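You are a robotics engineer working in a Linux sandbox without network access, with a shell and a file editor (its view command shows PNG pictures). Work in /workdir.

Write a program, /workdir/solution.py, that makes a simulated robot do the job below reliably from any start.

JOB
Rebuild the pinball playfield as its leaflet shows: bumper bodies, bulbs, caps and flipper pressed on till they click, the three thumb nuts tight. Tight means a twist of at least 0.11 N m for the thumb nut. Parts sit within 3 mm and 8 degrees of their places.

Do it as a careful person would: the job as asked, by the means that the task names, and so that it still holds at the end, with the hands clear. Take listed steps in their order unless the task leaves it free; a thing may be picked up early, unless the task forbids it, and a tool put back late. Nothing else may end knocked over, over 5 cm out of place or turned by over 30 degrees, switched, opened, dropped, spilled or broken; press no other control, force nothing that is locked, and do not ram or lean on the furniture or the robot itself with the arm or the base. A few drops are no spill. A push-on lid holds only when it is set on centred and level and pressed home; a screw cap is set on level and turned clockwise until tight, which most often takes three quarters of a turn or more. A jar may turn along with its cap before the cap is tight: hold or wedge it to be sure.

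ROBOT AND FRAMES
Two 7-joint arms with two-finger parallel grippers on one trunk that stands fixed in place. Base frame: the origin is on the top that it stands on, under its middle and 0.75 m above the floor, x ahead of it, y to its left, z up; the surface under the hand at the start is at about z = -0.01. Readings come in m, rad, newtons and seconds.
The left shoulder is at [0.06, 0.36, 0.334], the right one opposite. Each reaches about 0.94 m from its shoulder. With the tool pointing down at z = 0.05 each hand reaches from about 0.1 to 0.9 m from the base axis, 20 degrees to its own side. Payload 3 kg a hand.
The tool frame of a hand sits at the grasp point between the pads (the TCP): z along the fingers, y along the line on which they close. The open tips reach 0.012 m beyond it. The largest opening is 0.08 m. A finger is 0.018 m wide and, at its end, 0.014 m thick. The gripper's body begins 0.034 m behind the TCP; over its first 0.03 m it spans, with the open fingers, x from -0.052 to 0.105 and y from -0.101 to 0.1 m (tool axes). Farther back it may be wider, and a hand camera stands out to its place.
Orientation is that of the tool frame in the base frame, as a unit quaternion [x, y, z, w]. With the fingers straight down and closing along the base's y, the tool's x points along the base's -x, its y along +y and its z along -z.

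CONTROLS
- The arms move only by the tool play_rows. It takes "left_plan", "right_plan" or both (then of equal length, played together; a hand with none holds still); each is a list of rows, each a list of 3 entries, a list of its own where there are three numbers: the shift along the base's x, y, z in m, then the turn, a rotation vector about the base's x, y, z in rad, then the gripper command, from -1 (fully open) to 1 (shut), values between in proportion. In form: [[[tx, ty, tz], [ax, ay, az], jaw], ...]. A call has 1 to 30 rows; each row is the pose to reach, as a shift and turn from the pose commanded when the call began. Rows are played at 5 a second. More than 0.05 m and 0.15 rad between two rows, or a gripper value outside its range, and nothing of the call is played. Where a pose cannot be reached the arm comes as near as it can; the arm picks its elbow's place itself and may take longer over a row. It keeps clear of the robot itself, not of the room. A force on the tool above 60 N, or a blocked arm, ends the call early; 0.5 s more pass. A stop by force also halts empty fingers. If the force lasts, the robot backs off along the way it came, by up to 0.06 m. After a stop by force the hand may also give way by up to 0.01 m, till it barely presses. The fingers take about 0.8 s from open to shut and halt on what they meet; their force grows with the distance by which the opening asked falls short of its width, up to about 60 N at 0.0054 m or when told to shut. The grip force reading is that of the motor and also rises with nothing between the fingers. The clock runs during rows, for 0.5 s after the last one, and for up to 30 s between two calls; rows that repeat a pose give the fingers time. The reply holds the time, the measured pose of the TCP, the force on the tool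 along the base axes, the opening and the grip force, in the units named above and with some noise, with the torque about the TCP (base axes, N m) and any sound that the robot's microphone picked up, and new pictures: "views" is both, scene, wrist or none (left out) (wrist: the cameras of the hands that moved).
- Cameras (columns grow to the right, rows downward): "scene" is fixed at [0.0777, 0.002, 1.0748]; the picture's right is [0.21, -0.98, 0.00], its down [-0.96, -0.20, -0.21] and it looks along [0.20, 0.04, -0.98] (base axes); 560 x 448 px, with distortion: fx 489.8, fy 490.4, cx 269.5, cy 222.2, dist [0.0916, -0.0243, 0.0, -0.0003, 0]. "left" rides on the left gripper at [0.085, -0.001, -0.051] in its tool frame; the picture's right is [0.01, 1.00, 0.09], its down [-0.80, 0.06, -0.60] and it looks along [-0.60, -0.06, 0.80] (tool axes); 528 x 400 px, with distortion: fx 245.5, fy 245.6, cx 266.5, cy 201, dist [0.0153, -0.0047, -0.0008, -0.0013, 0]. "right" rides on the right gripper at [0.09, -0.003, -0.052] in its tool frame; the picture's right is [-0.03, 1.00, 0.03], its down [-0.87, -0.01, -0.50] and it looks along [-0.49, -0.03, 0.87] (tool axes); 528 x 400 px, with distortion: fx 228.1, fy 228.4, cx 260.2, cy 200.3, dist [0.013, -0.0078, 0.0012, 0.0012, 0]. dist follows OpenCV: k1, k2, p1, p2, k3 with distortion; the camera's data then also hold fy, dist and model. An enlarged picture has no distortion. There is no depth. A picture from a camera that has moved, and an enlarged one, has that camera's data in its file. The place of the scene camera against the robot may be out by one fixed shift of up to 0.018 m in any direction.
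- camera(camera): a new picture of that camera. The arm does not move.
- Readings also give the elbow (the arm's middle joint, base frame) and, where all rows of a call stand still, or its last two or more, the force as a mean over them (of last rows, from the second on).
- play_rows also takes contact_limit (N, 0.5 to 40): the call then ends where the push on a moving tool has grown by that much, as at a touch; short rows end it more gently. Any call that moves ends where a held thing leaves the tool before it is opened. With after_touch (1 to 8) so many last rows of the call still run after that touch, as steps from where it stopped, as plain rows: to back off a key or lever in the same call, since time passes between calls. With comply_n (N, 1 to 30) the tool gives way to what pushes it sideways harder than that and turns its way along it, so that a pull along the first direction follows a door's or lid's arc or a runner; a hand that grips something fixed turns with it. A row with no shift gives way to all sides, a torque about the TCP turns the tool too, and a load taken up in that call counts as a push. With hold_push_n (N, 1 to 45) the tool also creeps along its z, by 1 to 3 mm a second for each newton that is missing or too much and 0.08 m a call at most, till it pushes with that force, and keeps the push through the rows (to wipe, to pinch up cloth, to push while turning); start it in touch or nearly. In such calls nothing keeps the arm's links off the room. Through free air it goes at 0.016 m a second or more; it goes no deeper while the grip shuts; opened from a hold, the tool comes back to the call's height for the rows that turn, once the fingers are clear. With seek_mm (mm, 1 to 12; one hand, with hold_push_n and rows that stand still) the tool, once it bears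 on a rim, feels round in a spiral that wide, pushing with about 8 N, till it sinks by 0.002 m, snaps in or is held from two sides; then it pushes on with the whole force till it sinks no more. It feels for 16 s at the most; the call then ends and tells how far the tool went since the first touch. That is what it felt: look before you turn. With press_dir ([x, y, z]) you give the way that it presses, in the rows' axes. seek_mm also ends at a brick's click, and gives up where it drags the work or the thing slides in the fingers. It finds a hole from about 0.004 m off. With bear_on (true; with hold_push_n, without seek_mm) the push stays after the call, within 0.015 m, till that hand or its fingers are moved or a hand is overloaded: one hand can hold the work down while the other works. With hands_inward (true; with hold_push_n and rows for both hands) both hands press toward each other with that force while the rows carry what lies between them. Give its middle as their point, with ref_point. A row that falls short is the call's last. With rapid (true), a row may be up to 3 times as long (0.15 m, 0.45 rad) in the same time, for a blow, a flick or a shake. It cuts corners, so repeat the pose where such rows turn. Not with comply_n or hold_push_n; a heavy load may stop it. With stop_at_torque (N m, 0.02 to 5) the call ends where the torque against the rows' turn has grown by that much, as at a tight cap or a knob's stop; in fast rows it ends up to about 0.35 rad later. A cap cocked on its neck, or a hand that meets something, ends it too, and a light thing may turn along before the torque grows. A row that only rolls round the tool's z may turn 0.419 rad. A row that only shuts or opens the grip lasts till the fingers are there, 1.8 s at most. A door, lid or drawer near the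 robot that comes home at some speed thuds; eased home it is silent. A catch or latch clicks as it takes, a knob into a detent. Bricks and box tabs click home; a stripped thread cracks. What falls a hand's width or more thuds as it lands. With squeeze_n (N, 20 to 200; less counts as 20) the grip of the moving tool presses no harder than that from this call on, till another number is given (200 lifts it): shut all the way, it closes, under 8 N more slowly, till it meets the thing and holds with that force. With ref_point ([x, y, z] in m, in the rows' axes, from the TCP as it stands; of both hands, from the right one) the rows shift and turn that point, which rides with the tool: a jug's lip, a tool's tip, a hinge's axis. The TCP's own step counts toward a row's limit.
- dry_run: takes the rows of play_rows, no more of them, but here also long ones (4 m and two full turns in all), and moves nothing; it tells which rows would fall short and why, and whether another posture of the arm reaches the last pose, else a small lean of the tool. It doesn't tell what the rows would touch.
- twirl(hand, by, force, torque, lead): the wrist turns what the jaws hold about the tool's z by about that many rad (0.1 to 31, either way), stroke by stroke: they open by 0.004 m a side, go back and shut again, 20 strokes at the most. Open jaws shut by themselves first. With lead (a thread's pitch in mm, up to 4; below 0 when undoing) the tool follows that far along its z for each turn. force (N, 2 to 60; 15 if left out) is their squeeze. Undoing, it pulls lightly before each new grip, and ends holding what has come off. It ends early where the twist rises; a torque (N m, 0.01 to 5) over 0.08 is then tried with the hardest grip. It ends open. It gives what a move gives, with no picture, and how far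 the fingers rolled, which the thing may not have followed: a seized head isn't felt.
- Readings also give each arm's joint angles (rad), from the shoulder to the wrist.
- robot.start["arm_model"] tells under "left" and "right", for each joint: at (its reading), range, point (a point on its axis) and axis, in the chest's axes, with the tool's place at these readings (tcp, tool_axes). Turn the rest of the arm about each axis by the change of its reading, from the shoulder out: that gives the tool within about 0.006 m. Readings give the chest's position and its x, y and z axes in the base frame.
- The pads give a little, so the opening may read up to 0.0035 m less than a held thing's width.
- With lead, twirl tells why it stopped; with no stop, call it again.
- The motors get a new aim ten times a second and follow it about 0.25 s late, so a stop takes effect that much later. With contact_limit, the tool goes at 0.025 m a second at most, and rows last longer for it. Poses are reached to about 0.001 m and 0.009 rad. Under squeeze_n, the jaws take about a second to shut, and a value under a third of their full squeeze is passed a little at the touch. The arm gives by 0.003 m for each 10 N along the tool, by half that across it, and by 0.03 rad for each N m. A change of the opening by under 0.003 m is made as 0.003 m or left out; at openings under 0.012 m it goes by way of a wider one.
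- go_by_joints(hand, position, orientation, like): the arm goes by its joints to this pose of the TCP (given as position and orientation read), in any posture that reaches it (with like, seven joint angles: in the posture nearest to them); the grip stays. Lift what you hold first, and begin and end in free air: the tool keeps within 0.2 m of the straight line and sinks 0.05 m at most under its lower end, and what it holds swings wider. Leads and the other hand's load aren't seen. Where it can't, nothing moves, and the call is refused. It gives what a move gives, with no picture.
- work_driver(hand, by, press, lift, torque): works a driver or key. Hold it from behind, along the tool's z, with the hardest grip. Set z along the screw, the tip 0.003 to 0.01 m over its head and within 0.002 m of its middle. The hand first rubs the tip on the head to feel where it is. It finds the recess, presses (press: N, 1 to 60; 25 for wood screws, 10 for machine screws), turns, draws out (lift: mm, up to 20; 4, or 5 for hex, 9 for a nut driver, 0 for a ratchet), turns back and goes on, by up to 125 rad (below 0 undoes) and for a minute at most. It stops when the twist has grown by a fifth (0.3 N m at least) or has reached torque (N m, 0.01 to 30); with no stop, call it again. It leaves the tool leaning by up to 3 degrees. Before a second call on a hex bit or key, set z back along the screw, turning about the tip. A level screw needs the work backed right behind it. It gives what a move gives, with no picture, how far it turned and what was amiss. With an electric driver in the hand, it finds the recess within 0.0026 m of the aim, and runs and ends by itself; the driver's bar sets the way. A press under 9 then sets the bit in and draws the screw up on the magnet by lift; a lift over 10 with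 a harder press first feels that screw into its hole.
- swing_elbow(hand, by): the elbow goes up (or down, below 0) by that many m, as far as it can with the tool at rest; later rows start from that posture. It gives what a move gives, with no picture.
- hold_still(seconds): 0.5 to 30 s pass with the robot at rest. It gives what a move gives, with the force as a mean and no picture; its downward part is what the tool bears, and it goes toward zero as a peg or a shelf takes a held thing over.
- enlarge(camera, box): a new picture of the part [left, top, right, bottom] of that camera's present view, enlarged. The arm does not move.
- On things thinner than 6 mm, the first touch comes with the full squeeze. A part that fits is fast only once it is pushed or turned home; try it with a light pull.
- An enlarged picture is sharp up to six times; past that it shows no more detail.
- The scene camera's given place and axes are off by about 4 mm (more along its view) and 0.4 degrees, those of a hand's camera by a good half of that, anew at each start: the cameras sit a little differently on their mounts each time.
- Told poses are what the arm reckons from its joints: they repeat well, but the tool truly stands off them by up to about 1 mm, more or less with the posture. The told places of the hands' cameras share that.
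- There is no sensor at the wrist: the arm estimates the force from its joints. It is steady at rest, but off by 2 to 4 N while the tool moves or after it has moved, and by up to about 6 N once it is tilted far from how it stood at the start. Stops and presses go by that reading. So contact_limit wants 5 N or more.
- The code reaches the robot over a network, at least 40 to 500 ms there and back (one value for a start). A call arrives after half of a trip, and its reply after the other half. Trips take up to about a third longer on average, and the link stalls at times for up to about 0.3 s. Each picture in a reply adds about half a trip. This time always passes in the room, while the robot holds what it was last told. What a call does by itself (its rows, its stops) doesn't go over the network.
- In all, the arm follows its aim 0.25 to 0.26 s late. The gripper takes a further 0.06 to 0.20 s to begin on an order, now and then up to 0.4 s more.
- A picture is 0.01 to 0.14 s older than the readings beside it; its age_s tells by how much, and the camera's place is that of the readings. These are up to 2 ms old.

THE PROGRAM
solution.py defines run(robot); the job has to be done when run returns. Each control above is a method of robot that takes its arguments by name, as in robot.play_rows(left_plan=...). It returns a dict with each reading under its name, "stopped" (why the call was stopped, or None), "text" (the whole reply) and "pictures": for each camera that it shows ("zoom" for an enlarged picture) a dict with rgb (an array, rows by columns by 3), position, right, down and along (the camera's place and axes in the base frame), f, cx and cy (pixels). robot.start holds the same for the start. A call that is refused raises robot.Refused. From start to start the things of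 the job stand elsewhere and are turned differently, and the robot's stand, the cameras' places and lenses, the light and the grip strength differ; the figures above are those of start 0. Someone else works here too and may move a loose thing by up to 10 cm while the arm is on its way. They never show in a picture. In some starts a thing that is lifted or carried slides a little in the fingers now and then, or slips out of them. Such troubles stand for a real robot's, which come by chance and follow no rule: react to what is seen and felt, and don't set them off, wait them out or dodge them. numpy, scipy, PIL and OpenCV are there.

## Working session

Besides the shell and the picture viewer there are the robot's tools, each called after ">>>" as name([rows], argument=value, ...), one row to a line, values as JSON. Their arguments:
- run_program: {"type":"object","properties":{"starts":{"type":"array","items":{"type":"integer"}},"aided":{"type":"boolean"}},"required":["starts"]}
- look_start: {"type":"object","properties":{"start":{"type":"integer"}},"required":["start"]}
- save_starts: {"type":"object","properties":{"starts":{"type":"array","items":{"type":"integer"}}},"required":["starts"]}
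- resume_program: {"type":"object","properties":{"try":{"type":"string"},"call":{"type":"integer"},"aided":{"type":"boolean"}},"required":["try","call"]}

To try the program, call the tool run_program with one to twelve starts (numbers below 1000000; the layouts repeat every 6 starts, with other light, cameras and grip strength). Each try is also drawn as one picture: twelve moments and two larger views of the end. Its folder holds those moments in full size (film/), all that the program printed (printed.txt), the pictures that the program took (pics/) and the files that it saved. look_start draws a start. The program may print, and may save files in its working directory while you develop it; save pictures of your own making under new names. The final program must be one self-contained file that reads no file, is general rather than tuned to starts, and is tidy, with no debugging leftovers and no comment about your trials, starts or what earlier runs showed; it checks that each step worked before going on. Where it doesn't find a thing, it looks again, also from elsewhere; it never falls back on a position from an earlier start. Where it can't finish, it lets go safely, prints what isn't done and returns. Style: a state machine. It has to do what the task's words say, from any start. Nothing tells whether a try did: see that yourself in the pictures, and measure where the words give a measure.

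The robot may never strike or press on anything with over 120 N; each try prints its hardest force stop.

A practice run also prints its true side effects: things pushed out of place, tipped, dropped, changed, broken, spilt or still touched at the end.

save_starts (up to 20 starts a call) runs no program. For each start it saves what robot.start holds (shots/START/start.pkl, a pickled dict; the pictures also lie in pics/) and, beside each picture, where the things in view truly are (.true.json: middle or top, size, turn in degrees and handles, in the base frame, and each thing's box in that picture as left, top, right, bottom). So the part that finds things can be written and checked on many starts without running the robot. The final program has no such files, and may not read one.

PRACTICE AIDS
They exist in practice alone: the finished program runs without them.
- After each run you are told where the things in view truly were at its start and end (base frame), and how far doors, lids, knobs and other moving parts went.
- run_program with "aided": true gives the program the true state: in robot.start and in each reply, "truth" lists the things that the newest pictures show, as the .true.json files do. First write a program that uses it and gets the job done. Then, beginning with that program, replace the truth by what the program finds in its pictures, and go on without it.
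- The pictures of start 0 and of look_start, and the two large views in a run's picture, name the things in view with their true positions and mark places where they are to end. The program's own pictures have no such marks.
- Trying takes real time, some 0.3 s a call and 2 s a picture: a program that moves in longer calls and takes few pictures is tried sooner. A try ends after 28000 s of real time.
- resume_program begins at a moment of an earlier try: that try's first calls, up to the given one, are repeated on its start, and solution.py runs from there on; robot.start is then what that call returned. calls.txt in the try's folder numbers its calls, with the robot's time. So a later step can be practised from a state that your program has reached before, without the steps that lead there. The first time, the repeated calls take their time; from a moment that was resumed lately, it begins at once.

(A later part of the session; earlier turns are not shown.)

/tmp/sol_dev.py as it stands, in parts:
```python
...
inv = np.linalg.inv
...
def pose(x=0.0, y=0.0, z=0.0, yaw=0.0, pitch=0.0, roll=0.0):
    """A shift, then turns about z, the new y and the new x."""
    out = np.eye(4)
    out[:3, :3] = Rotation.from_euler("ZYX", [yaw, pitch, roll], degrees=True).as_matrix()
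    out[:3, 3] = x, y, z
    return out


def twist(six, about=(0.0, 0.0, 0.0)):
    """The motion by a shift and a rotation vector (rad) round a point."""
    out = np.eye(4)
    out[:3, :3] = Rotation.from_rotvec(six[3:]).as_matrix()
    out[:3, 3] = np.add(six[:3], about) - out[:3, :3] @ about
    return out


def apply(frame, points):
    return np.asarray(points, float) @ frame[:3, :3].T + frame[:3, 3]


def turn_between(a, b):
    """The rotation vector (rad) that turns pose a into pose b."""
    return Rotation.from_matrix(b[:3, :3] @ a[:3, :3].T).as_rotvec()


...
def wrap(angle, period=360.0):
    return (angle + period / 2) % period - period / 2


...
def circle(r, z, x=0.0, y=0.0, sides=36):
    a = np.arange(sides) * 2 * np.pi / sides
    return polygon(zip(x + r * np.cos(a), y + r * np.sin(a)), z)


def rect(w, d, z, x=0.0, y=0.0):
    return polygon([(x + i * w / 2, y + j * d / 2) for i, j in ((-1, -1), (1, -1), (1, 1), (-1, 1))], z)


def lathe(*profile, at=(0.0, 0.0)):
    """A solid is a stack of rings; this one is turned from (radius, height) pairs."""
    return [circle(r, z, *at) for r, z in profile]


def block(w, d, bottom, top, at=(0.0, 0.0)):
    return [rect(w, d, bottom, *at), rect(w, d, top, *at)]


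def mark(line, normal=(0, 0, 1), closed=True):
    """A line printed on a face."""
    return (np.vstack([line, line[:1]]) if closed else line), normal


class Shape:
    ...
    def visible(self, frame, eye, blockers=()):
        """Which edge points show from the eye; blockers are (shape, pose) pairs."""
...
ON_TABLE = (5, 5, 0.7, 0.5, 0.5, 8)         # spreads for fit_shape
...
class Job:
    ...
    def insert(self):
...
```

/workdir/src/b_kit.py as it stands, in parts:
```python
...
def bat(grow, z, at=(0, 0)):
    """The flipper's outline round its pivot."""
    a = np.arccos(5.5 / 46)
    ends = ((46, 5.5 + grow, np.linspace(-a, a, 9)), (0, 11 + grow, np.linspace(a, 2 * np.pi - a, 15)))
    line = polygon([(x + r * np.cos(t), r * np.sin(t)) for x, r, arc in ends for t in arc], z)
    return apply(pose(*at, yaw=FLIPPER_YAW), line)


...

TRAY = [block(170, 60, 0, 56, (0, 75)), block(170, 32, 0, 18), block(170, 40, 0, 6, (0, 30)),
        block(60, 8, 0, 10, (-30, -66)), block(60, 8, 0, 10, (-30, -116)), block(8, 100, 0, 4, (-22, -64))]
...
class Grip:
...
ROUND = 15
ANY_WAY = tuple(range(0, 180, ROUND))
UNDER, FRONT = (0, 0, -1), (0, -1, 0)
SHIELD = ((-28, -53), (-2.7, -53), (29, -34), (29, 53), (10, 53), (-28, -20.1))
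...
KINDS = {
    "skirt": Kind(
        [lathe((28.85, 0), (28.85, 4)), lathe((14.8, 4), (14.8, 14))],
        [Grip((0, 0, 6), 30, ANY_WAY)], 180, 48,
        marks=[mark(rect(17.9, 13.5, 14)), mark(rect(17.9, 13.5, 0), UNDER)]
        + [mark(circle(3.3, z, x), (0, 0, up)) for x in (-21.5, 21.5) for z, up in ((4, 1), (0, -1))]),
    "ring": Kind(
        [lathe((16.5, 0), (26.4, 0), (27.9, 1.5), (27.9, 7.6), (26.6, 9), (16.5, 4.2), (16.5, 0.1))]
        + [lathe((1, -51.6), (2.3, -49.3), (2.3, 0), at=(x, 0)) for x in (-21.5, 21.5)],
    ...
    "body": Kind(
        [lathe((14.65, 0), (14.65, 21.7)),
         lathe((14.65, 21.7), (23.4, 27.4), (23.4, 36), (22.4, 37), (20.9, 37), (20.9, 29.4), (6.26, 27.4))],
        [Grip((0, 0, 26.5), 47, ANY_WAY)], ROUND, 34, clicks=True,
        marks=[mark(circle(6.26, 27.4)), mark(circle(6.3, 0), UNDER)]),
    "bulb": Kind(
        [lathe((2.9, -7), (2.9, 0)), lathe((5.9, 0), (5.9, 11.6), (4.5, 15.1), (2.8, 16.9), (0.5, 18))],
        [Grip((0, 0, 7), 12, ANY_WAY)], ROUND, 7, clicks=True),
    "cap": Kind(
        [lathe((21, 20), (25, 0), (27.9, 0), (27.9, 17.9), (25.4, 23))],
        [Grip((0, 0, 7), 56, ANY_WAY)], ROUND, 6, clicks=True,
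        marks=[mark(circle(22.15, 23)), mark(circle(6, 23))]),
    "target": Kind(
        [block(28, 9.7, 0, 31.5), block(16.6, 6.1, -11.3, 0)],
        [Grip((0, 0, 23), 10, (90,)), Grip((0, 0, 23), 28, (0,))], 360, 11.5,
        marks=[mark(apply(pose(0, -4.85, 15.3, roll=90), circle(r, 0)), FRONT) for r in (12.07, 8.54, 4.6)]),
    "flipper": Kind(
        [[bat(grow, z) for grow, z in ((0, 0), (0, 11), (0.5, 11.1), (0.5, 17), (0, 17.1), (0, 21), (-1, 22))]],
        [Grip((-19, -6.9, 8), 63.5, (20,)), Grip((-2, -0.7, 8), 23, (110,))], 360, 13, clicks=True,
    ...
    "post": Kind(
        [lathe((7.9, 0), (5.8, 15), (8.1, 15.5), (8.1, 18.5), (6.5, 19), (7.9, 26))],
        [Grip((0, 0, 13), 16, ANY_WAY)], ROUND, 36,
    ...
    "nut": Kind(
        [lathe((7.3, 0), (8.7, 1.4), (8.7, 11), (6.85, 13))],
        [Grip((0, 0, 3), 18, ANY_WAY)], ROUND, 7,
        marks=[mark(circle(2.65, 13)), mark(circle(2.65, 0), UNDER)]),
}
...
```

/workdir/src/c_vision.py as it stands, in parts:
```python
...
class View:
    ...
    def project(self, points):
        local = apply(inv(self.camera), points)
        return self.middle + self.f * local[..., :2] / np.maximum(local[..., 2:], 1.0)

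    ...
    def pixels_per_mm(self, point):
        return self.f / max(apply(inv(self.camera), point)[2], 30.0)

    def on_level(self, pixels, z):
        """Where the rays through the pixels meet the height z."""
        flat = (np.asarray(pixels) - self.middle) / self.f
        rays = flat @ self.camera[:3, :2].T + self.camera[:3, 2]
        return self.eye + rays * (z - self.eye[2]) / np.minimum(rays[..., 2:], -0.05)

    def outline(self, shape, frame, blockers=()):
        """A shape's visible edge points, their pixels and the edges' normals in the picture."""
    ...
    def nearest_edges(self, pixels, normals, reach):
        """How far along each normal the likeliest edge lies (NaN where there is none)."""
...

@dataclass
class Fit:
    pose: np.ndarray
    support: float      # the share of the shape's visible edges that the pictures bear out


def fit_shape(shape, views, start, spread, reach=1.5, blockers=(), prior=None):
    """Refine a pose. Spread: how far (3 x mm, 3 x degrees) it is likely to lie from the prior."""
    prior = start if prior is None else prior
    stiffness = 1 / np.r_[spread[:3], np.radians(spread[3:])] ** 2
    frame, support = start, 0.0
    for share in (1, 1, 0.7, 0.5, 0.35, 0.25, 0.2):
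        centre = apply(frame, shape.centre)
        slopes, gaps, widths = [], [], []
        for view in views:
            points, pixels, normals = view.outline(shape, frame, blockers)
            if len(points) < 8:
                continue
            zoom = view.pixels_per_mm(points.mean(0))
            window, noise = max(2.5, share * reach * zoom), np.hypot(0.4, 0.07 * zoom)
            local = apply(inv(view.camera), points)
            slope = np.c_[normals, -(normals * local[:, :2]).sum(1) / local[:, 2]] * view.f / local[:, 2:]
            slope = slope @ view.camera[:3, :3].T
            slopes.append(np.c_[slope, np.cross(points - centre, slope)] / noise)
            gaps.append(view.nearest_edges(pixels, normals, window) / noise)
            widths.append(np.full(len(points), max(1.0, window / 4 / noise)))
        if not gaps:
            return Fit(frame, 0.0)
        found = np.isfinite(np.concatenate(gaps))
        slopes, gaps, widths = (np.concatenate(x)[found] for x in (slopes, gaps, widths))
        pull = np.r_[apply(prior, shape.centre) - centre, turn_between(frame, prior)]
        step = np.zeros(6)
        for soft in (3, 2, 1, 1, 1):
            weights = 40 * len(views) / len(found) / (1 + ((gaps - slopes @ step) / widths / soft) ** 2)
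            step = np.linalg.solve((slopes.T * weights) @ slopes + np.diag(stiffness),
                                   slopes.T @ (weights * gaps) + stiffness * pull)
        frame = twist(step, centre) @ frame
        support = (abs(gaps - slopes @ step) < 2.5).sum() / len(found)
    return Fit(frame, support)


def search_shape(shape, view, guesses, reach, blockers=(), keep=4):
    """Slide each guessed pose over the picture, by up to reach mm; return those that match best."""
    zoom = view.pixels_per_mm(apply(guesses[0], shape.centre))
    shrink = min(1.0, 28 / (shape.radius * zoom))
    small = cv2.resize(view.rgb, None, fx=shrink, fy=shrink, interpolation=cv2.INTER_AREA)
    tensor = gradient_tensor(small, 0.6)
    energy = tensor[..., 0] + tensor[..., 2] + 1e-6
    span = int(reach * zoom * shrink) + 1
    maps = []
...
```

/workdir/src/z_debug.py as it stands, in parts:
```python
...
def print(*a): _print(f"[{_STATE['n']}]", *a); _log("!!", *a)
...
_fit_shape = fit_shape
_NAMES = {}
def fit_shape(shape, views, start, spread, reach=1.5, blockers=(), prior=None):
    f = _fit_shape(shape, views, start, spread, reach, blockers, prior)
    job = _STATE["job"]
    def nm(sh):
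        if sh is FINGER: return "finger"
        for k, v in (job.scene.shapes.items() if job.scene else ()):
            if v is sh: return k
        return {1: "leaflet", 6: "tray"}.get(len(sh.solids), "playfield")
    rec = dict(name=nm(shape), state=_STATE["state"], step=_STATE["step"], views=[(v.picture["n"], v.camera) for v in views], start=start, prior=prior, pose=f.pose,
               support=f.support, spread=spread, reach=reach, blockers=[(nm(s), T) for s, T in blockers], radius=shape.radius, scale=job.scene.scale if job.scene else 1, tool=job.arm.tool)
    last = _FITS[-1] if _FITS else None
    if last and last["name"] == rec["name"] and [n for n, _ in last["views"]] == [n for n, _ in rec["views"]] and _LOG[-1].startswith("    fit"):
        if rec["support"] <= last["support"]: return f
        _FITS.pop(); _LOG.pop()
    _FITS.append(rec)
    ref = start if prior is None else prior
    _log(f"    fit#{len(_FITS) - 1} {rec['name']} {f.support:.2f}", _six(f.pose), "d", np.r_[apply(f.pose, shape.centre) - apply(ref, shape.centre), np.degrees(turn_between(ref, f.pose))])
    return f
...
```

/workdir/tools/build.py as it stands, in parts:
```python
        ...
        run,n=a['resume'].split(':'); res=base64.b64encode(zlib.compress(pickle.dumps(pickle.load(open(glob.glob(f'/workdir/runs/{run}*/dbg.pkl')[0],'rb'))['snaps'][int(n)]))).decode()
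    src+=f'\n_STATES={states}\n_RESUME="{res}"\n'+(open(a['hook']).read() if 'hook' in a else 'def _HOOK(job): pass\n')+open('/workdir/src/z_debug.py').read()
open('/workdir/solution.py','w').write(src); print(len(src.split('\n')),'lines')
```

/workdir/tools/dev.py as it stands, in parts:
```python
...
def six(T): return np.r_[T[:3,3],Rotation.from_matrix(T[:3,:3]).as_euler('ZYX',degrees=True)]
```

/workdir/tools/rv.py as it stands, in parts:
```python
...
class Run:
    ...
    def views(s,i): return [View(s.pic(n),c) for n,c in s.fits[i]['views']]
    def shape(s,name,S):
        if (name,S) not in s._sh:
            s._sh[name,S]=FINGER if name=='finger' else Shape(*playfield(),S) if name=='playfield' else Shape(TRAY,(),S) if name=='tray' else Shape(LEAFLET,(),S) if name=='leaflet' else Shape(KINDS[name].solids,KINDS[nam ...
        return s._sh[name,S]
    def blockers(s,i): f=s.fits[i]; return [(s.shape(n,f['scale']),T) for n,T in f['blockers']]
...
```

View /tmp/v.png

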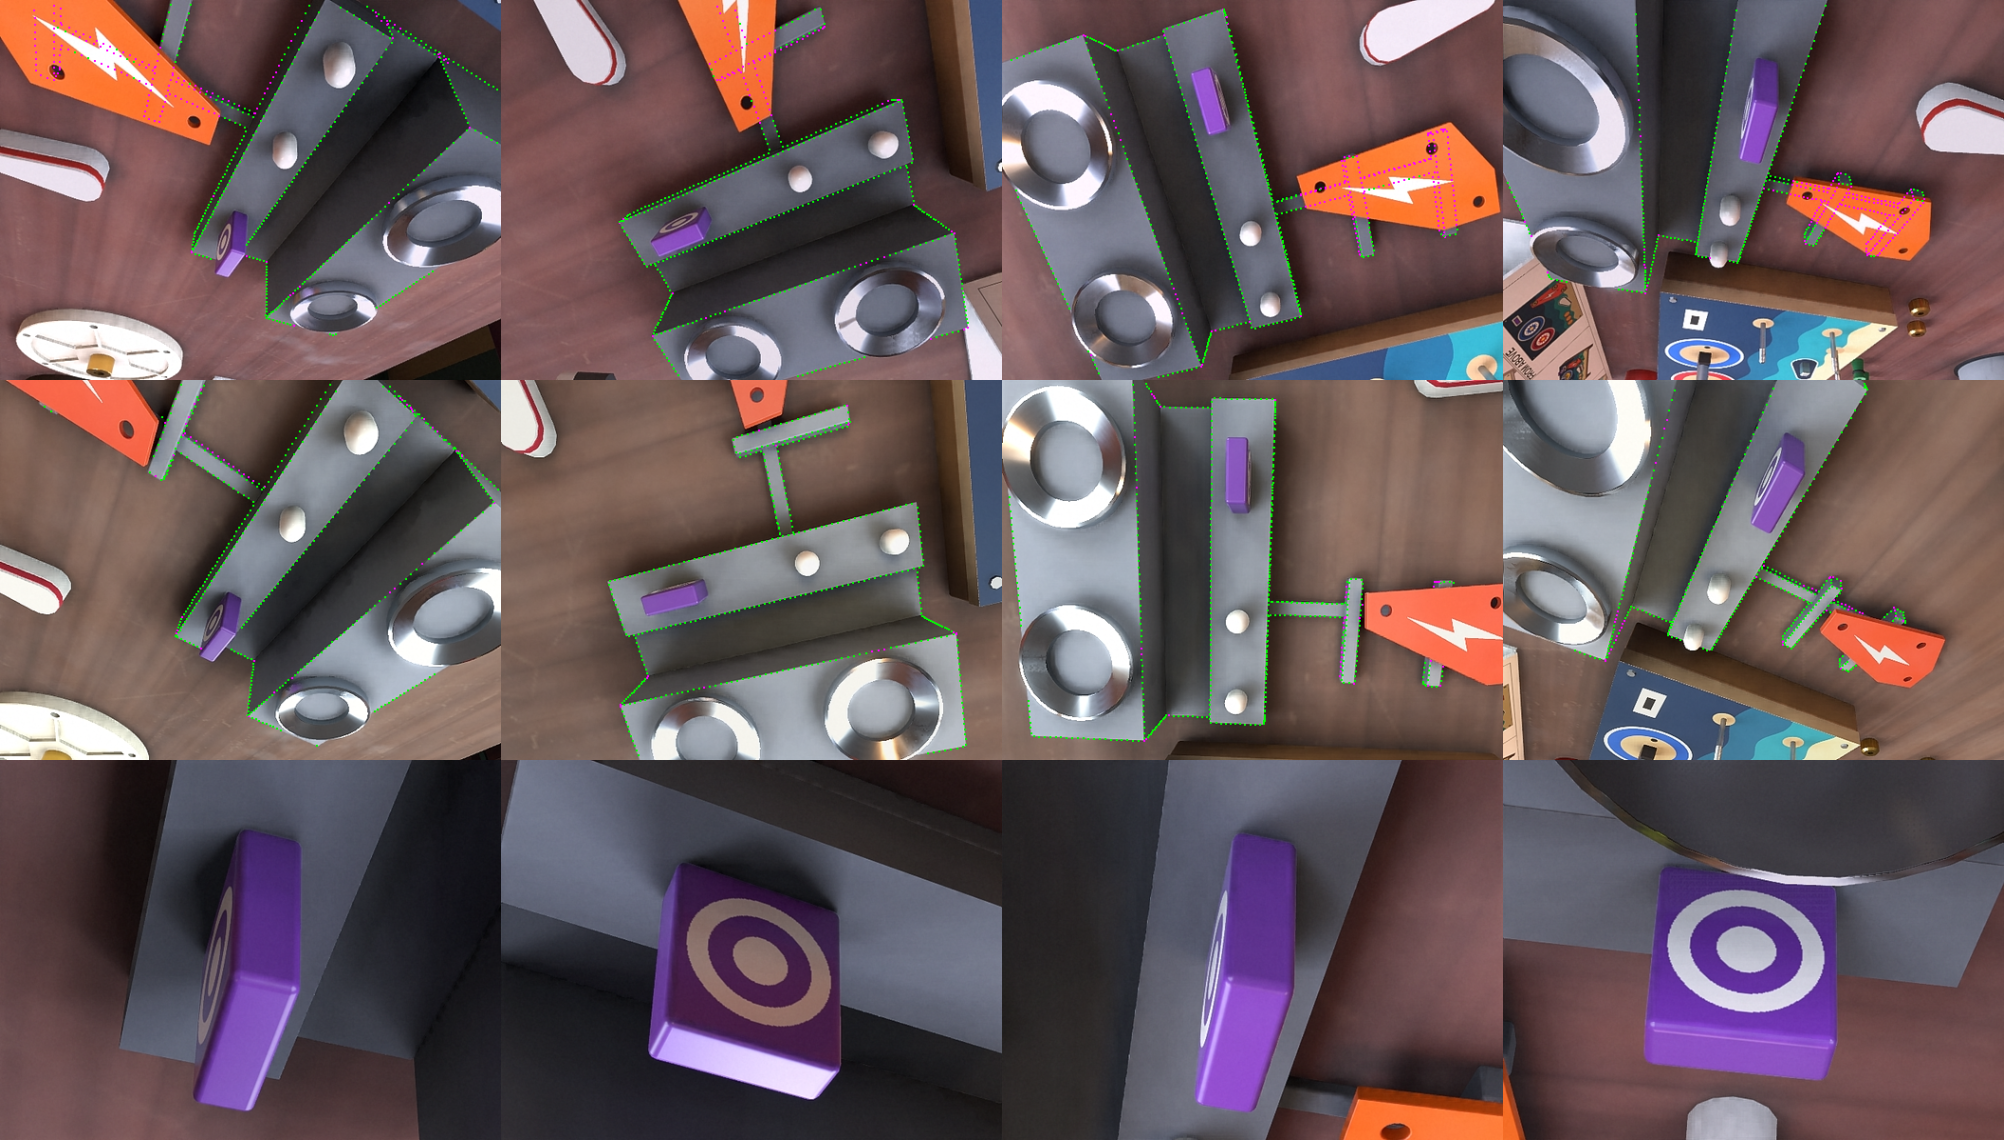

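```bash
cd /workdir && python3 - <<'EOF'
p='src/b_kit.py'; s=open(p).read()
def rep(a,b):
    global s
    assert s.count(a)==1,(a,s.count(a)); s=s.replace(a,b)
i=s.index('TRAY = ['); j=s.index('@dataclass\nclass Grip')
s=s[:i]+'''TRAY = [block(170, 60, 0, 56, (0, 75)), block(170, 32, 0, 18), block(170, 40, 0, 5.5, (0, 30)),
        block(59.5, 7.7, 0, 9.7, (-30, -65)), block(59.5, 7.7, 0, 9.7, (-30, -115)),
        block(7.7, 100, 0, 3.7, (-18, -64))]
TRAY_SLOTS = {"ring": ((-45, 75, 56), (45, 75, 56)), "bulb": ((-70, 0, 18), (-25, 0, 18)), "target": ((45, 0, 18),)}
LEAFLET = [[rect(400, 2, z, 0, 0.57 * z) for z in np.linspace(0, 248, 63)]]


'''+s[j:]
rep('''        [lathe((28.85, 0), (28.85, 4)), lathe((14.8, 4), (14.8, 14))],''','''        [lathe((28.9, 0), (28.9, 3.8)), lathe((14.83, 3.8), (14.83, 13.8))],''')
rep('''mark(rect(17.9, 13.5, 14)), mark(rect(17.9, 13.5, 0), UNDER)]''','''mark(rect(17.8, 13.2, 13.8)), mark(rect(17.8, 13.2, 0), UNDER)]''')
rep('''mark(circle(3.3, z, x), (0, 0, up)) for x in (-21.5, 21.5) for z, up in ((4, 1), (0, -1))''','''mark(circle(3.25, z, x), (0, 0, up)) for x in (-21.5, 21.5) for z, up in ((3.8, 1), (0, -1))''')
rep('''(16.5, 0), (26.4, 0), (27.9, 1.5), (27.9, 7.6), (26.6, 9), (16.5, 4.2), (16.5, 0.1)''','''(16.45, 0), (26.5, 0), (28, 1.5), (28, 7.8), (26.5, 8.7), (16.45, 4), (16.45, 0.1)''')
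rep('''[lathe((14.65, 0), (14.65, 21.7)),
         lathe((14.65, 21.7), (23.4, 27.4), (23.4, 36), (22.4, 37), (20.9, 37), (20.9, 29.4), (6.26, 27.4))],
        [Grip((0, 0, 26.5), 47, ANY_WAY)]''','''[lathe((14.9, 0), (14.9, 22.5)),
         lathe((14.9, 22.5), (24, 29), (24, 37.8), (23, 38.85), (21.45, 38.85), (21.45, 31), (6.43, 29))],
        [Grip((0, 0, 28), 48, ANY_WAY)]''')
rep("mark(circle(6.26, 27.4)), mark(circle(6.3, 0), UNDER)","mark(circle(6.43, 29)), mark(circle(6.43, 0), UNDER)")
rep("(5.9, 0), (5.9, 11.6), (4.5, 15.1), (2.8, 16.9), (0.5, 18)","(6, 0), (6, 11.5), (4.5, 15.05), (2.5, 16.9), (0.1, 18)")
rep("(25, 0), (27.9, 0), (27.9, 17.9), (25.4, 23)","(25, 0), (28, 0), (28, 17.85), (25.5, 23.1)")
rep("mark(circle(22.15, 23)), mark(circle(6, 23))","mark(circle(22.25, 23.1)), mark(circle(6, 23.1))")
rep('''[block(28, 9.7, 0, 31.5), block(16.6, 6.1, -11.3, 0)],
        [Grip((0, 0, 23), 10, (90,)), Grip((0, 0, 23), 28, (0,))], 360, 11.5,
        marks=[mark(apply(pose(0, -4.85, 15.3, roll=90), circle(r, 0)), FRONT) for r in (12.07, 8.54, 4.6)]),''','''[block(27.6, 9.8, 0, 31.3), block(16.6, 6.1, -11.6, 0)],
        [Grip((0, 0, 23), 10, (90,)), Grip((0, 0, 23), 28, (0,))], 180, 11.6,
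        marks=[mark(apply(pose(0, 4.95 * side, 15.6, roll=90), circle(r, 0)), (0, side, 0))
               for r in (11.95, 8.5, 4.55) for side in (-1, 1)]),''')
rep('''[[bat(grow, z) for grow, z in ((0, 0), (0, 11), (0.5, 11.1), (0.5, 17), (0, 17.1), (0, 21), (-1, 22))]],''','''[[bat(grow, z) for grow, z in ((0.3, 0), (0.3, 13.7), (0.45, 13.71), (0.45, 19), (0.3, 19.01), (0.3, 21.3))]],''')
rep("lathe((7.9, 0), (5.8, 15), (8.1, 15.5), (8.1, 18.5), (6.5, 19), (7.9, 26))","lathe((8, 0), (8, 3.1), (6.4, 13.85), (8.36, 16.9), (6.56, 18.5), (8, 24.2), (8, 26))")
rep("lathe((7.3, 0), (8.7, 1.4), (8.7, 11), (6.85, 13))","lathe((7.2, 0), (8.85, 1.6), (8.85, 11), (6.85, 13.1))")
rep("mark(circle(2.65, 13)), mark(circle(2.65, 0), UNDER)","mark(circle(2.76, 13.1)), mark(circle(2.76, 0), UNDER)")
rep("UNDER, FRONT = (0, 0, -1), (0, -1, 0)","UNDER = (0, 0, -1)")
open(p,'w').write(s)

p='src/c_vision.py'; s=open(p).read()
i=s.index('@dataclass\nclass Fit'); j=s.index('def search_shape')
s=s[:i]+'''@dataclass
class Fit:
    pose: np.ndarray
    support: float = 0.0    # the share of the shape's visible edges that the pictures bear out


def fit_shape(shape, views, start, spread, reach=1.5, blockers=(), prior=None):
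    """Refine a pose. Spread: how far (3 x mm, 3 x degrees) it is likely to lie from the prior."""
    prior = start if prior is None else prior
    doubt_of_size = 0.05 / shape.radius
    stiffness = 1 / np.r_[spread[:3], np.radians(spread[3:]), doubt_of_size] ** 2
    frame = start
    for share in (1, 1, 0.7, 0.5, 0.35, 0.25, 0.2):
        centre = apply(frame, shape.centre)
        slopes, gaps, widths = [], [], []
        for view in views:
            points, pixels, normals = view.outline(shape, frame, blockers)
            if len(points) < 8:
                continue
            zoom = view.pixels_per_mm(points.mean(0))
            window, noise = max(2.5, share * reach * zoom), np.hypot(0.4, 0.07 * zoom)
            local = apply(inv(view.camera), points)
            slope = np.c_[normals, -(normals * local[:, :2]).sum(1) / local[:, 2]] * view.f / local[:, 2:]
            slope, lever = slope @ view.camera[:3, :3].T, points - centre
            slopes.append(np.c_[slope, np.cross(lever, slope), (lever * slope).sum(1)] / noise)
            gaps.append(view.nearest_edges(pixels, normals, window) / noise)
            widths.append(np.full(len(points), max(1.0, window / 4 / noise)))
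        if not gaps:
            return Fit(frame)
        found = np.isfinite(np.concatenate(gaps))
        slopes, gaps, widths = (np.concatenate(x)[found] for x in (slopes, gaps, widths))
        pull = np.r_[apply(prior, shape.centre) - centre, turn_between(frame, prior), 0]
        step = np.zeros(7)
        for soft in (3, 2, 1, 1, 1):
            weights = 20 * len(views) / len(found) / (1 + ((gaps - slopes @ step) / widths / soft) ** 2)
            step = np.linalg.solve((slopes.T * weights) @ slopes + np.diag(stiffness),
                                   slopes.T @ (weights * gaps) + stiffness * pull)
        frame = twist(step[:6], centre) @ frame
    unblocked = sum(len(shape.visible(frame, view.eye)) for view in views)
    return Fit(frame, (abs(gaps - slopes @ step) < 2.5).sum() / max(len(found), least * unblocked))


'''.replace("prior=None):","prior=None, least=0.0):").replace('''lie from the prior."""''','''lie from the prior.

    If less than the share `least` of the shape is in sight, that counts against the fit.
    """''')+s[j:]
open(p,'w').write(s)
p='src/z_debug.py'; s=open(p).read()
rep("blockers=(), prior=None):\n    f = _fit_shape(shape, views, start, spread, reach, blockers, prior)","blockers=(), prior=None, least=0.0):\n    f = _fit_shape(shape, views, start, spread, reach, blockers, prior, least)")
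open(p,'w').write(s)
EOF
cat > /tmp/t1.py <<'EOF'
import sys; sys.path.insert(0,'/workdir/tools')
from rv import *; import re
from multiprocessing import Pool
def one(k):
    out=[]
    R=Run(f'009_start{k}'); l=[x for x in open(R.d+'/log.txt') if 'scale' in x][0]
    a=np.array(re.findall(r'-?\d+\.\d*',l),float); S=a[0]; b=pose(*a[1:7]); table=a[3]-40*S
    for i,f in enumerate(R.fits):
        if f['state']!='survey': continue
        sh=R.shape(f['name'],S); v=R.views(i)[0]; bl=R.blockers(i); per=KINDS[f['name']].period
        pt=v.on_level(v.size/2,table+sh.centre[2]); pt[2]=table
        g=[pose(*pt,y)@pose(z=z)@pose(*-sh.centre[:2]) for y in ((0,) if per==ROUND else range(0,per,6)) for z in ((0,5,10) if f['name']=='shield' else (0,))]
        sp=(5,5,6,8,8,8) if f['name']=='shield' else ON_TABLE
        fs=[fit_shape(sh,[v],T,sp,max(1.5,sh.radius/20),bl,least=.7) for T in search_shape(sh,v,g,8+.4*sh.radius,bl)]
        r=max(fs,key=lambda f:f.support,default=Fit(g[0]))
        m=np.zeros(v.rgb.shape[:2],np.uint8); cv2.fillConvexPoly(m,cv2.convexHull(v.project(apply(r.pose,sh.corners)).astype(np.int32)),1)
        hsv=cv2.cvtColor(v.rgb.astype(np.float32)/255,cv2.COLOR_RGB2HSV)[m>0]; 
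        if len(hsv): hsv[:,0]=wrap(hsv[:,0]-130)+130
        if max(r.support,f['support'])>.4: out.append((f['name'],k,i,round(f['support'],2),round(r.support,2),six(r.pose)[:4]-(0,0,table,0),np.median(hsv,0)))
    return out
for o in sorted(sum(Pool(2).map(one,range(6)),[]),key=lambda o:o[:3]): print(*o)
EOF
python3 /tmp/t1.py
```

```text
body 0 76 0.74 0.9 [451.64 197.43  -0.07  -0.59] [-7.89  0.74  0.71]
body 0 79 0.53 0.92 [442.71 297.81  -0.19   0.33] [216.07   0.76   0.78]
body 0 81 0.8 0.94 [442.57 296.99  -0.42   0.4 ] [216.71   0.68   0.83]
body 1 56 0.5 0.84 [427.69 219.11  -0.07  -0.82] [1.47 0.84 0.82]
body 1 58 0.26 0.4 [509.32 239.74   0.75   1.27] [12.37  0.73  1.  ]
body 1 60 0.5 0.91 [435.16 335.04  -0.04   0.4 ] [220.53   0.65   0.75]
body 1 64 0.54 0.91 [427.6  219.68  -0.15   0.65] [4.62 0.81 0.92]
body 2 63 0.48 0.87 [355.27 270.04   0.     1.08] [2.98 0.8  0.87]
body 2 67 0.52 0.92 [338.96 378.44  -0.05  -0.93] [224.92   0.69   0.89]
body 2 69 0.32 0.46 [433.31 422.67   0.52  -0.44] [211.07   0.23   1.  ]
body 2 73 0.59 0.94 [355.04 269.06  -0.14   0.66] [6.67 0.75 0.85]
body 2 76 0.51 0.91 [338.54 377.55  -0.16  -1.63] [225.     0.75   0.89]
body 3 103 0.49 0.87 [484.9  202.46  -0.09  -0.34] [12.28  0.84  0.7 ]
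body 3 107 0.65 0.87 [498.96 270.3   -0.08   0.43] [225.     0.62   0.73]
body 3 117 0.5 0.89 [484.83 202.82  -0.07  -0.79] [17.09  0.8   0.82]
body 4 59 0.55 0.89 [414.8  235.75   0.07   1.35] [2.58 0.79 0.7 ]
body 4 62 0.56 0.96 [429.93 359.25  -0.04   0.56] [224.67   0.65   0.75]
body 5 85 0.79 0.9 [444.93 229.71  -0.07  -0.4 ] [-8.57  0.72  0.96]
body 5 88 0.5 0.9 [448.86 315.19  -0.21   0.37] [216.35   0.64   0.76]
body 5 97 0.71 0.9 [448.37 315.93  -0.38   0.33] [217.35   0.72   0.76]
cap 0 77 0.48 0.41 [452.26 194.36  -0.42  -4.52] [-7.5   0.73  0.6 ]
cap 0 78 0.98 0.98 [539.87 194.63   0.05   0.4 ] [6.87 0.75 0.88]
cap 0 80 0.43 0.43 [443.43 296.99  -0.42   0.67] [215.42   0.75   0.71]
cap 0 82 0.53 0.5 [434.59 296.68  -1.1    0.29] [215.93   0.63   0.8 ]
cap 0 83 0.96 0.97 [632.64 327.52  -0.07   0.12] [215.71   0.59   1.  ]
cap 1 57 0.48 0.48 [432.63 214.49  -0.67  -0.13] [1.73 0.82 0.71]
cap 1 59 0.98 0.98 [518.32 235.9    0.19   0.16] [12.62  0.8   0.98]
cap 1 61 0.47 0.46 [440.39 335.82  -0.58  -0.07] [219.83   0.57   0.62]
cap 1 68 0.92 0.93 [588.03 341.88  -0.02  -1.15] [224.28   0.49   0.96]
cap 2 64 0.45 0.42 [358.26 268.69  -0.71   1.42] [2.4  0.76 0.73]
cap 2 68 0.46 0.47 [343.22 381.57  -0.45  -3.1 ] [224.31   0.63   0.75]
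cap 2 70 0.62 1.0 [442.94 428.36  -0.01  -1.13] [217.57   0.37   0.99]
cap 2 74 0.44 0.45 [347.38 263.91  -0.61  -3.02] [5.82 0.7  0.8 ]
cap 3 106 0.99 0.99 [563.66 156.49   0.1   -0.32] [14.62  0.73  0.92]
cap 3 108 0.33 0.42 [502.97 270.79  -0.51  -0.9 ] [224.44   0.6    0.63]
cap 3 119 0.92 0.92 [603.32 299.13   0.45  -3.4 ] [221.48   0.44   1.  ]
cap 4 60 0.47 0.47 [419.03 231.05  -0.63  -0.47] [2.65 0.78 0.62]
cap 4 61 1.0 0.99 [490.89 269.42   0.03  -0.12] [9.68 0.64 0.91]
cap 4 63 0.47 0.43 [434.78 360.56  -0.6   -0.7 ] [224.18   0.59   0.63]
cap 4 69 0.93 0.94 [528.38 383.71  -0.1   -1.69] [226.4    0.52   0.91]
cap 5 86 0.45 0.47 [449.53 226.88  -0.36   1.07] [-8.16  0.68  0.89]
cap 5 89 0.45 0.45 [453.57 316.8   -0.49  -1.6 ] [215.88   0.6    0.66]
cap 5 98 0.48 0.47 [441.82 320.05  -0.75   0.96] [216.84   0.69   0.72]
cap 5 99 0.9 0.9 [535.58 319.07  -0.17   0.  ] [220.87   0.56   0.81]
cap 5 100 1.0 1.0 [525.43 202.88  -0.21   0.31] [7.66 0.7  0.82]
flipper 0 25 0.49 0.93 [ 278.56 -156.19    0.02  -30.78] [171.43   0.06   0.94]
flipper 0 26 0.33 0.5 [ 403.01 -199.44   -0.03  -57.42] [25.71  0.62  0.87]
flipper 0 41 0.49 0.85 [ 278.43 -156.04    0.04  -30.64] [168.75   0.06   0.92]
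flipper 0 44 0.25 0.42 [ 376.36 -199.09   -0.06  -16.41] [22.36  0.66  0.93]
flipper 0 58 0.44 0.48 [ 226.56 -152.43    0.03  163.72] [36.77  0.05  0.89]
flipper 0 59 0.54 0.48 [ 227.8  -152.36   -0.03  163.37] [37.89  0.04  0.88]
flipper 0 71 0.39 0.51 [ 33.5  283.43  -0.02 -39.67] [180.     0.06   0.69]
flipper 0 86 0.36 0.48 [687.1  253.61   0.01 -29.16] [0. 0. 1.]
flipper 1 20 0.47 0.85 [ 354.99 -317.23    0.17  -25.68] [60.    0.02  1.  ]
flipper 1 31 0.47 0.44 [  59.71 -279.82   -0.02    3.71] [41.25  0.09  0.86]
flipper 1 34 0.24 0.59 [ 285.51 -145.85    0.06  141.81] [26.81  0.85  0.86]
flipper 1 45 0.31 0.41 [ 26.71  32.54   0.04 -45.67] [156.     0.06   0.7 ]
flipper 1 71 0.26 0.54 [673.04 263.2   -0.14 163.13] [36.43  0.17  0.6 ]
flipper 2 21 0.48 0.9 [ 379.43 -245.49    0.25   -4.75] [243.33   0.08   0.98]
flipper 2 22 0.3 0.45 [ 417.9  -169.64   -0.02  -40.11] [19.67  0.74  0.95]
flipper 2 40 0.54 0.9 [ 379.76 -245.07   -0.15   -4.73] [231.82   0.11   0.87]
flipper 2 41 0.51 0.86 [ 379.79 -245.07   -0.05   -4.72] [231.82   0.1    0.88]
flipper 2 42 0.29 0.6 [ 345.31 -187.27    0.09  167.55] [17.1   0.77  0.93]
flipper 2 54 0.22 0.41 [ 69.14 269.37   0.02 154.16] [240.     0.14   0.41]
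flipper 2 59 0.29 0.42 [ 58.64 269.49   0.08 154.18] [240.     0.12   0.41]
flipper 2 78 0.32 0.41 [578.08 332.9    0.01 169.52] [-26.67   0.08   0.48]
flipper 2 79 0.37 0.45 [567.74 343.47  -0.02 -16.07] [240.     0.08   0.64]
flipper 2 80 0.32 0.42 [577.92 332.88  -0.03 169.47] [-27.27   0.08   0.51]
flipper 2 82 0.31 0.42 [510.51 329.72  -0.01 169.37] [-9.6   0.12  0.63]
flipper 2 83 0.37 0.48 [568.94 343.68   0.   -16.04] [228.     0.09   0.58]
flipper 3 25 0.45 0.85 [ 339.91 -330.2    -0.01  -51.84] [88.    0.06  0.94]
flipper 3 26 0.25 0.44 [ 557.72 -167.72   -0.03  143.62] [36.    0.3   0.61]
flipper 3 27 0.34 0.5 [ 350.31 -234.88   -0.05  -23.03] [23.35  0.78  0.98]
flipper 3 56 0.46 0.88 [ 340.02 -330.44    0.05  -51.84] [87.69  0.06  0.9 ]
flipper 3 57 0.34 0.49 [  58.86 -277.21   -0.11   -0.96] [72.86  0.06  0.84]
flipper 3 59 0.51 0.88 [ 340.04 -330.45    0.17  -51.87] [87.69  0.06  0.94]
flipper 3 121 0.35 0.41 [610.07 104.46  -0.01  53.35] [30.55  0.29  0.75]
flipper 4 19 0.45 0.93 [ 264.46 -242.43    0.2    -0.68] [-36.     0.02   0.96]
flipper 4 20 0.29 0.52 [ 358.59 -187.48   -0.05  -14.73] [20.38  0.75  0.81]
flipper 4 34 0.47 0.57 [  44.21 -279.23    0.14   -8.75] [243.16   0.07   0.84]
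flipper 4 35 0.55 0.89 [ 264.3  -242.49    0.1    -0.64] [-30.     0.02   0.98]
flipper 4 47 0.33 0.43 [  7.44  61.99  -0.02 -32.07] [12.    0.34  0.51]
flipper 4 67 0.21 0.4 [566.82 325.23  -0.04 150.01] [0.   0.15 0.61]
flipper 4 71 0.11 0.49 [713.86 320.75   0.03 151.33] [1.94 0.17 0.75]
flipper 4 73 0.42 0.58 [568.1  177.62   0.02  60.22] [18.    0.19  0.64]
flipper 5 43 0.39 0.93 [ 318.2  -349.39    0.05  -25.32] [120.     0.02   0.8 ]
flipper 5 45 0.27 0.42 [ 360.76 -225.71    0.08 -121.05] [18.75  0.18  0.48]
flipper 5 59 0.53 0.91 [ 318.82 -350.09    0.24  -25.33] [0.   0.01 0.94]
flipper 5 72 0.33 0.45 [ 30.93 -35.82   0.14  -7.69] [200.87   0.09   0.67]
flipper 5 74 0.36 0.41 [-26.86 -34.17   0.17 167.18] [30.    0.13  0.34]
flipper 5 101 0.29 0.63 [597.15 275.87   0.1   60.82] [24.17  0.28  0.97]
flipper 5 102 0.28 0.57 [591.77 149.07  -0.02  60.95] [26.36  0.29  0.9 ]
flipper 5 103 0.32 0.42 [ 653.47  148.7    -0.03 -103.35] [31.18  0.24  1.  ]
flipper 5 104 0.31 0.44 [ 763.32  151.33    0.08 -105.49] [28.97  0.23  1.  ]
flipper 5 105 0.37 0.42 [682.56 362.13   0.06  51.24] [34.18  0.21  0.6 ]
flipper 5 106 0.32 0.62 [593.77 192.92   0.07  60.83] [25.38  0.3   0.82]
nut 0 45 0.9 0.94 [ 297.71 -238.78   -0.05   -2.56] [37.5   0.83  0.56]
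nut 0 46 0.89 0.95 [243.21 -72.14   0.     2.5 ] [38.57  0.79  0.43]
nut 0 49 0.87 0.08 [283.34 -34.51  -0.02  -0.93] [37.89  0.51  0.18]
nut 0 64 0.95 0.97 [169.62  -8.37  -0.09  -0.62] [35.56  0.86  0.65]
nut 1 35 0.91 0.93 [ 204.31 -122.94   -0.08    0.17] [39.73  0.82  0.81]
nut 1 48 0.9 0.93 [129.29   3.93  -0.07   3.09] [44.46  0.73  0.88]
nut 1 50 0.87 0.95 [246.14 -13.51  -0.03   1.85] [35.45  0.9   0.53]
nut 2 43 0.88 0.94 [232.75 -84.87  -0.05   2.01] [25.09  0.7   0.45]
nut 2 44 0.86 0.92 [ 244.17 -215.08   -0.03    0.45] [25.44  0.7   0.52]
nut 2 45 0.86 0.93 [198.56 -47.46  -0.01   0.69] [25.89  0.68  0.53]
nut 3 63 0.84 0.85 [ 234.5  -190.17   -0.1     0.87] [35.15  0.85  0.49]
nut 3 80 0.88 0.88 [188.92   5.08  -0.11  -0.04] [36.45  0.83  0.84]
nut 3 83 0.44 0.15 [185.77   2.26  -0.03  -2.32] [35.76  0.81  0.42]
nut 4 27 0.89 0.94 [ 265.62 -146.2     0.06   -0.19] [28.71  0.74  0.64]
nut 4 40 0.88 0.92 [238.23  13.26   0.02  -1.7 ] [31.58  0.68  0.42]
nut 4 43 0.92 0.93 [198.22 -56.03   0.09  -1.07] [28.15  0.76  0.39]
nut 5 75 0.86 0.89 [215.63 -71.34  -0.07   0.49] [37.08  0.67  0.53]
nut 5 76 0.84 0.92 [262.5  -79.8   -0.03  -2.81] [37.5   0.73  0.2 ]
nut 5 78 0.91 0.95 [133.41 -68.54  -0.04   2.28] [45.43  0.46  0.85]
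post 0 61 0.76 0.95 [248.82 133.98  -0.14   1.25] [139.2    0.7    0.36]
post 0 62 0.76 0.96 [206.93  60.79  -0.13   0.85] [144.32   0.73   0.5 ]
post 0 63 0.7 0.94 [169.21 180.17  -0.18   1.79] [140.84   0.68   0.46]
post 1 46 0.68 0.94 [207.79 204.52  -0.18  -1.53] [130.59   0.64   0.49]
post 1 47 0.71 0.94 [145.56  65.52  -0.03  -0.13] [132.94   0.67   0.64]
post 1 55 0.63 0.92 [232.83 308.55  -0.38   1.92] [131.16   0.64   0.55]
post 2 51 0.75 0.21 [181.92  68.89  -0.01   2.4 ] [126.21   0.38   0.32]
post 2 60 0.86 0.99 [152.33 214.25  -0.08   1.46] [153.03   0.61   0.69]
post 2 61 0.79 0.94 [141.83 115.1    0.07   0.62] [150.51   0.59   0.75]
post 3 79 0.76 0.96 [233.53  77.22  -0.06   2.18] [139.25   0.67   0.71]
post 3 94 0.87 0.98 [273.66 133.41  -0.03   2.01] [140.89   0.68   0.75]
post 3 95 0.98 0.95 [237.47 167.13   0.01   3.06] [139.37   0.65   0.75]
post 4 48 0.71 0.97 [219.19 109.13  -0.17   1.31] [134.69   0.53   0.36]
post 4 49 0.71 0.95 [145.59 110.45  -0.19  -1.11] [135.86   0.55   0.5 ]
post 4 58 0.77 0.95 [234.59 283.41  -0.16  -4.17] [134.     0.53   0.41]
post 5 82 0.83 0.97 [202.26 253.42  -0.03   0.94] [125.14   0.51   0.79]
post 5 83 0.84 0.97 [176.34 151.87  -0.03  -0.34] [114.73   0.45   0.78]
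post 5 84 0.83 1.0 [231.41 182.62  -0.08  -0.94] [125.61   0.54   0.77]
shield 0 28 0.93 0.93 [ 363.34 -180.46    8.4   -93.13] [26.67  0.59  0.94]
shield 1 21 0.89 0.89 [ 313.53 -134.74    5.3  -101.91] [27.64  0.86  0.87]
shield 2 23 0.76 0.03 [ 451.08  -91.98   11.79 -141.8 ] [218.33   0.28   0.4 ]
shield 3 28 0.52 0.0 [ 421.54 -105.76    2.17  104.21] [213.85   0.41   0.4 ]
shield 3 62 0.96 0.96 [ 339.51 -215.48    9.2   -99.85] [20.37  0.74  0.94]
shield 4 21 0.45 0.06 [426.08 -55.05   6.01 120.47] [225.     0.42   0.41]
shield 4 39 0.84 0.85 [ 343.14 -168.99    8.15  -91.44] [20.13  0.76  0.8 ]
shield 5 46 0.9 0.9 [ 302.23 -201.88    7.72  -89.45] [10.11  0.64  1.  ]
skirt 0 65 0.4 0.07 [302.39 241.24  -0.07  87.95] [41.14  0.27  0.5 ]
skirt 0 66 0.91 0.18 [287.67 355.72   0.04  -0.81] [49.79  0.49  0.94]
skirt 0 69 0.43 0.12 [284.18 352.82  -0.07  98.21] [46.15  0.45  0.75]
skirt 0 75 0.92 0.92 [358.63 244.    -0.59 100.34] [56.5   0.5   0.95]
skirt 1 51 0.86 0.9 [349.3  253.65  -0.6  101.95] [56.77  0.72  0.95]
skirt 1 52 0.8 0.86 [305.74 342.68  -0.49  69.  ] [57.5   0.71  0.89]
skirt 2 52 0.9 0.93 [267.4  252.6   -0.55 121.46] [54.22  0.41  0.93]
skirt 2 62 0.92 0.91 [187.74 357.52  -0.31  34.22] [60.    0.47  1.  ]
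skirt 3 86 0.81 0.81 [384.89 200.91  -0.52 102.1 ] [57.93  0.42  1.  ]
skirt 3 102 0.89 0.88 [333.54 341.85  -0.31  56.73] [57.08  0.57  0.98]
skirt 4 50 0.97 0.96 [331.   251.78  -0.74 116.57] [49.39  0.67  0.97]
skirt 4 51 0.85 0.9 [295.08 396.13  -0.78  54.06] [58.87  0.59  1.  ]
skirt 5 79 0.89 0.92 [254.89 331.78  -0.67  67.61] [50.66  0.49  0.93]
skirt 5 80 0.9 0.91 [339.8  214.9   -0.74 100.47] [47.29  0.38  0.93]
```

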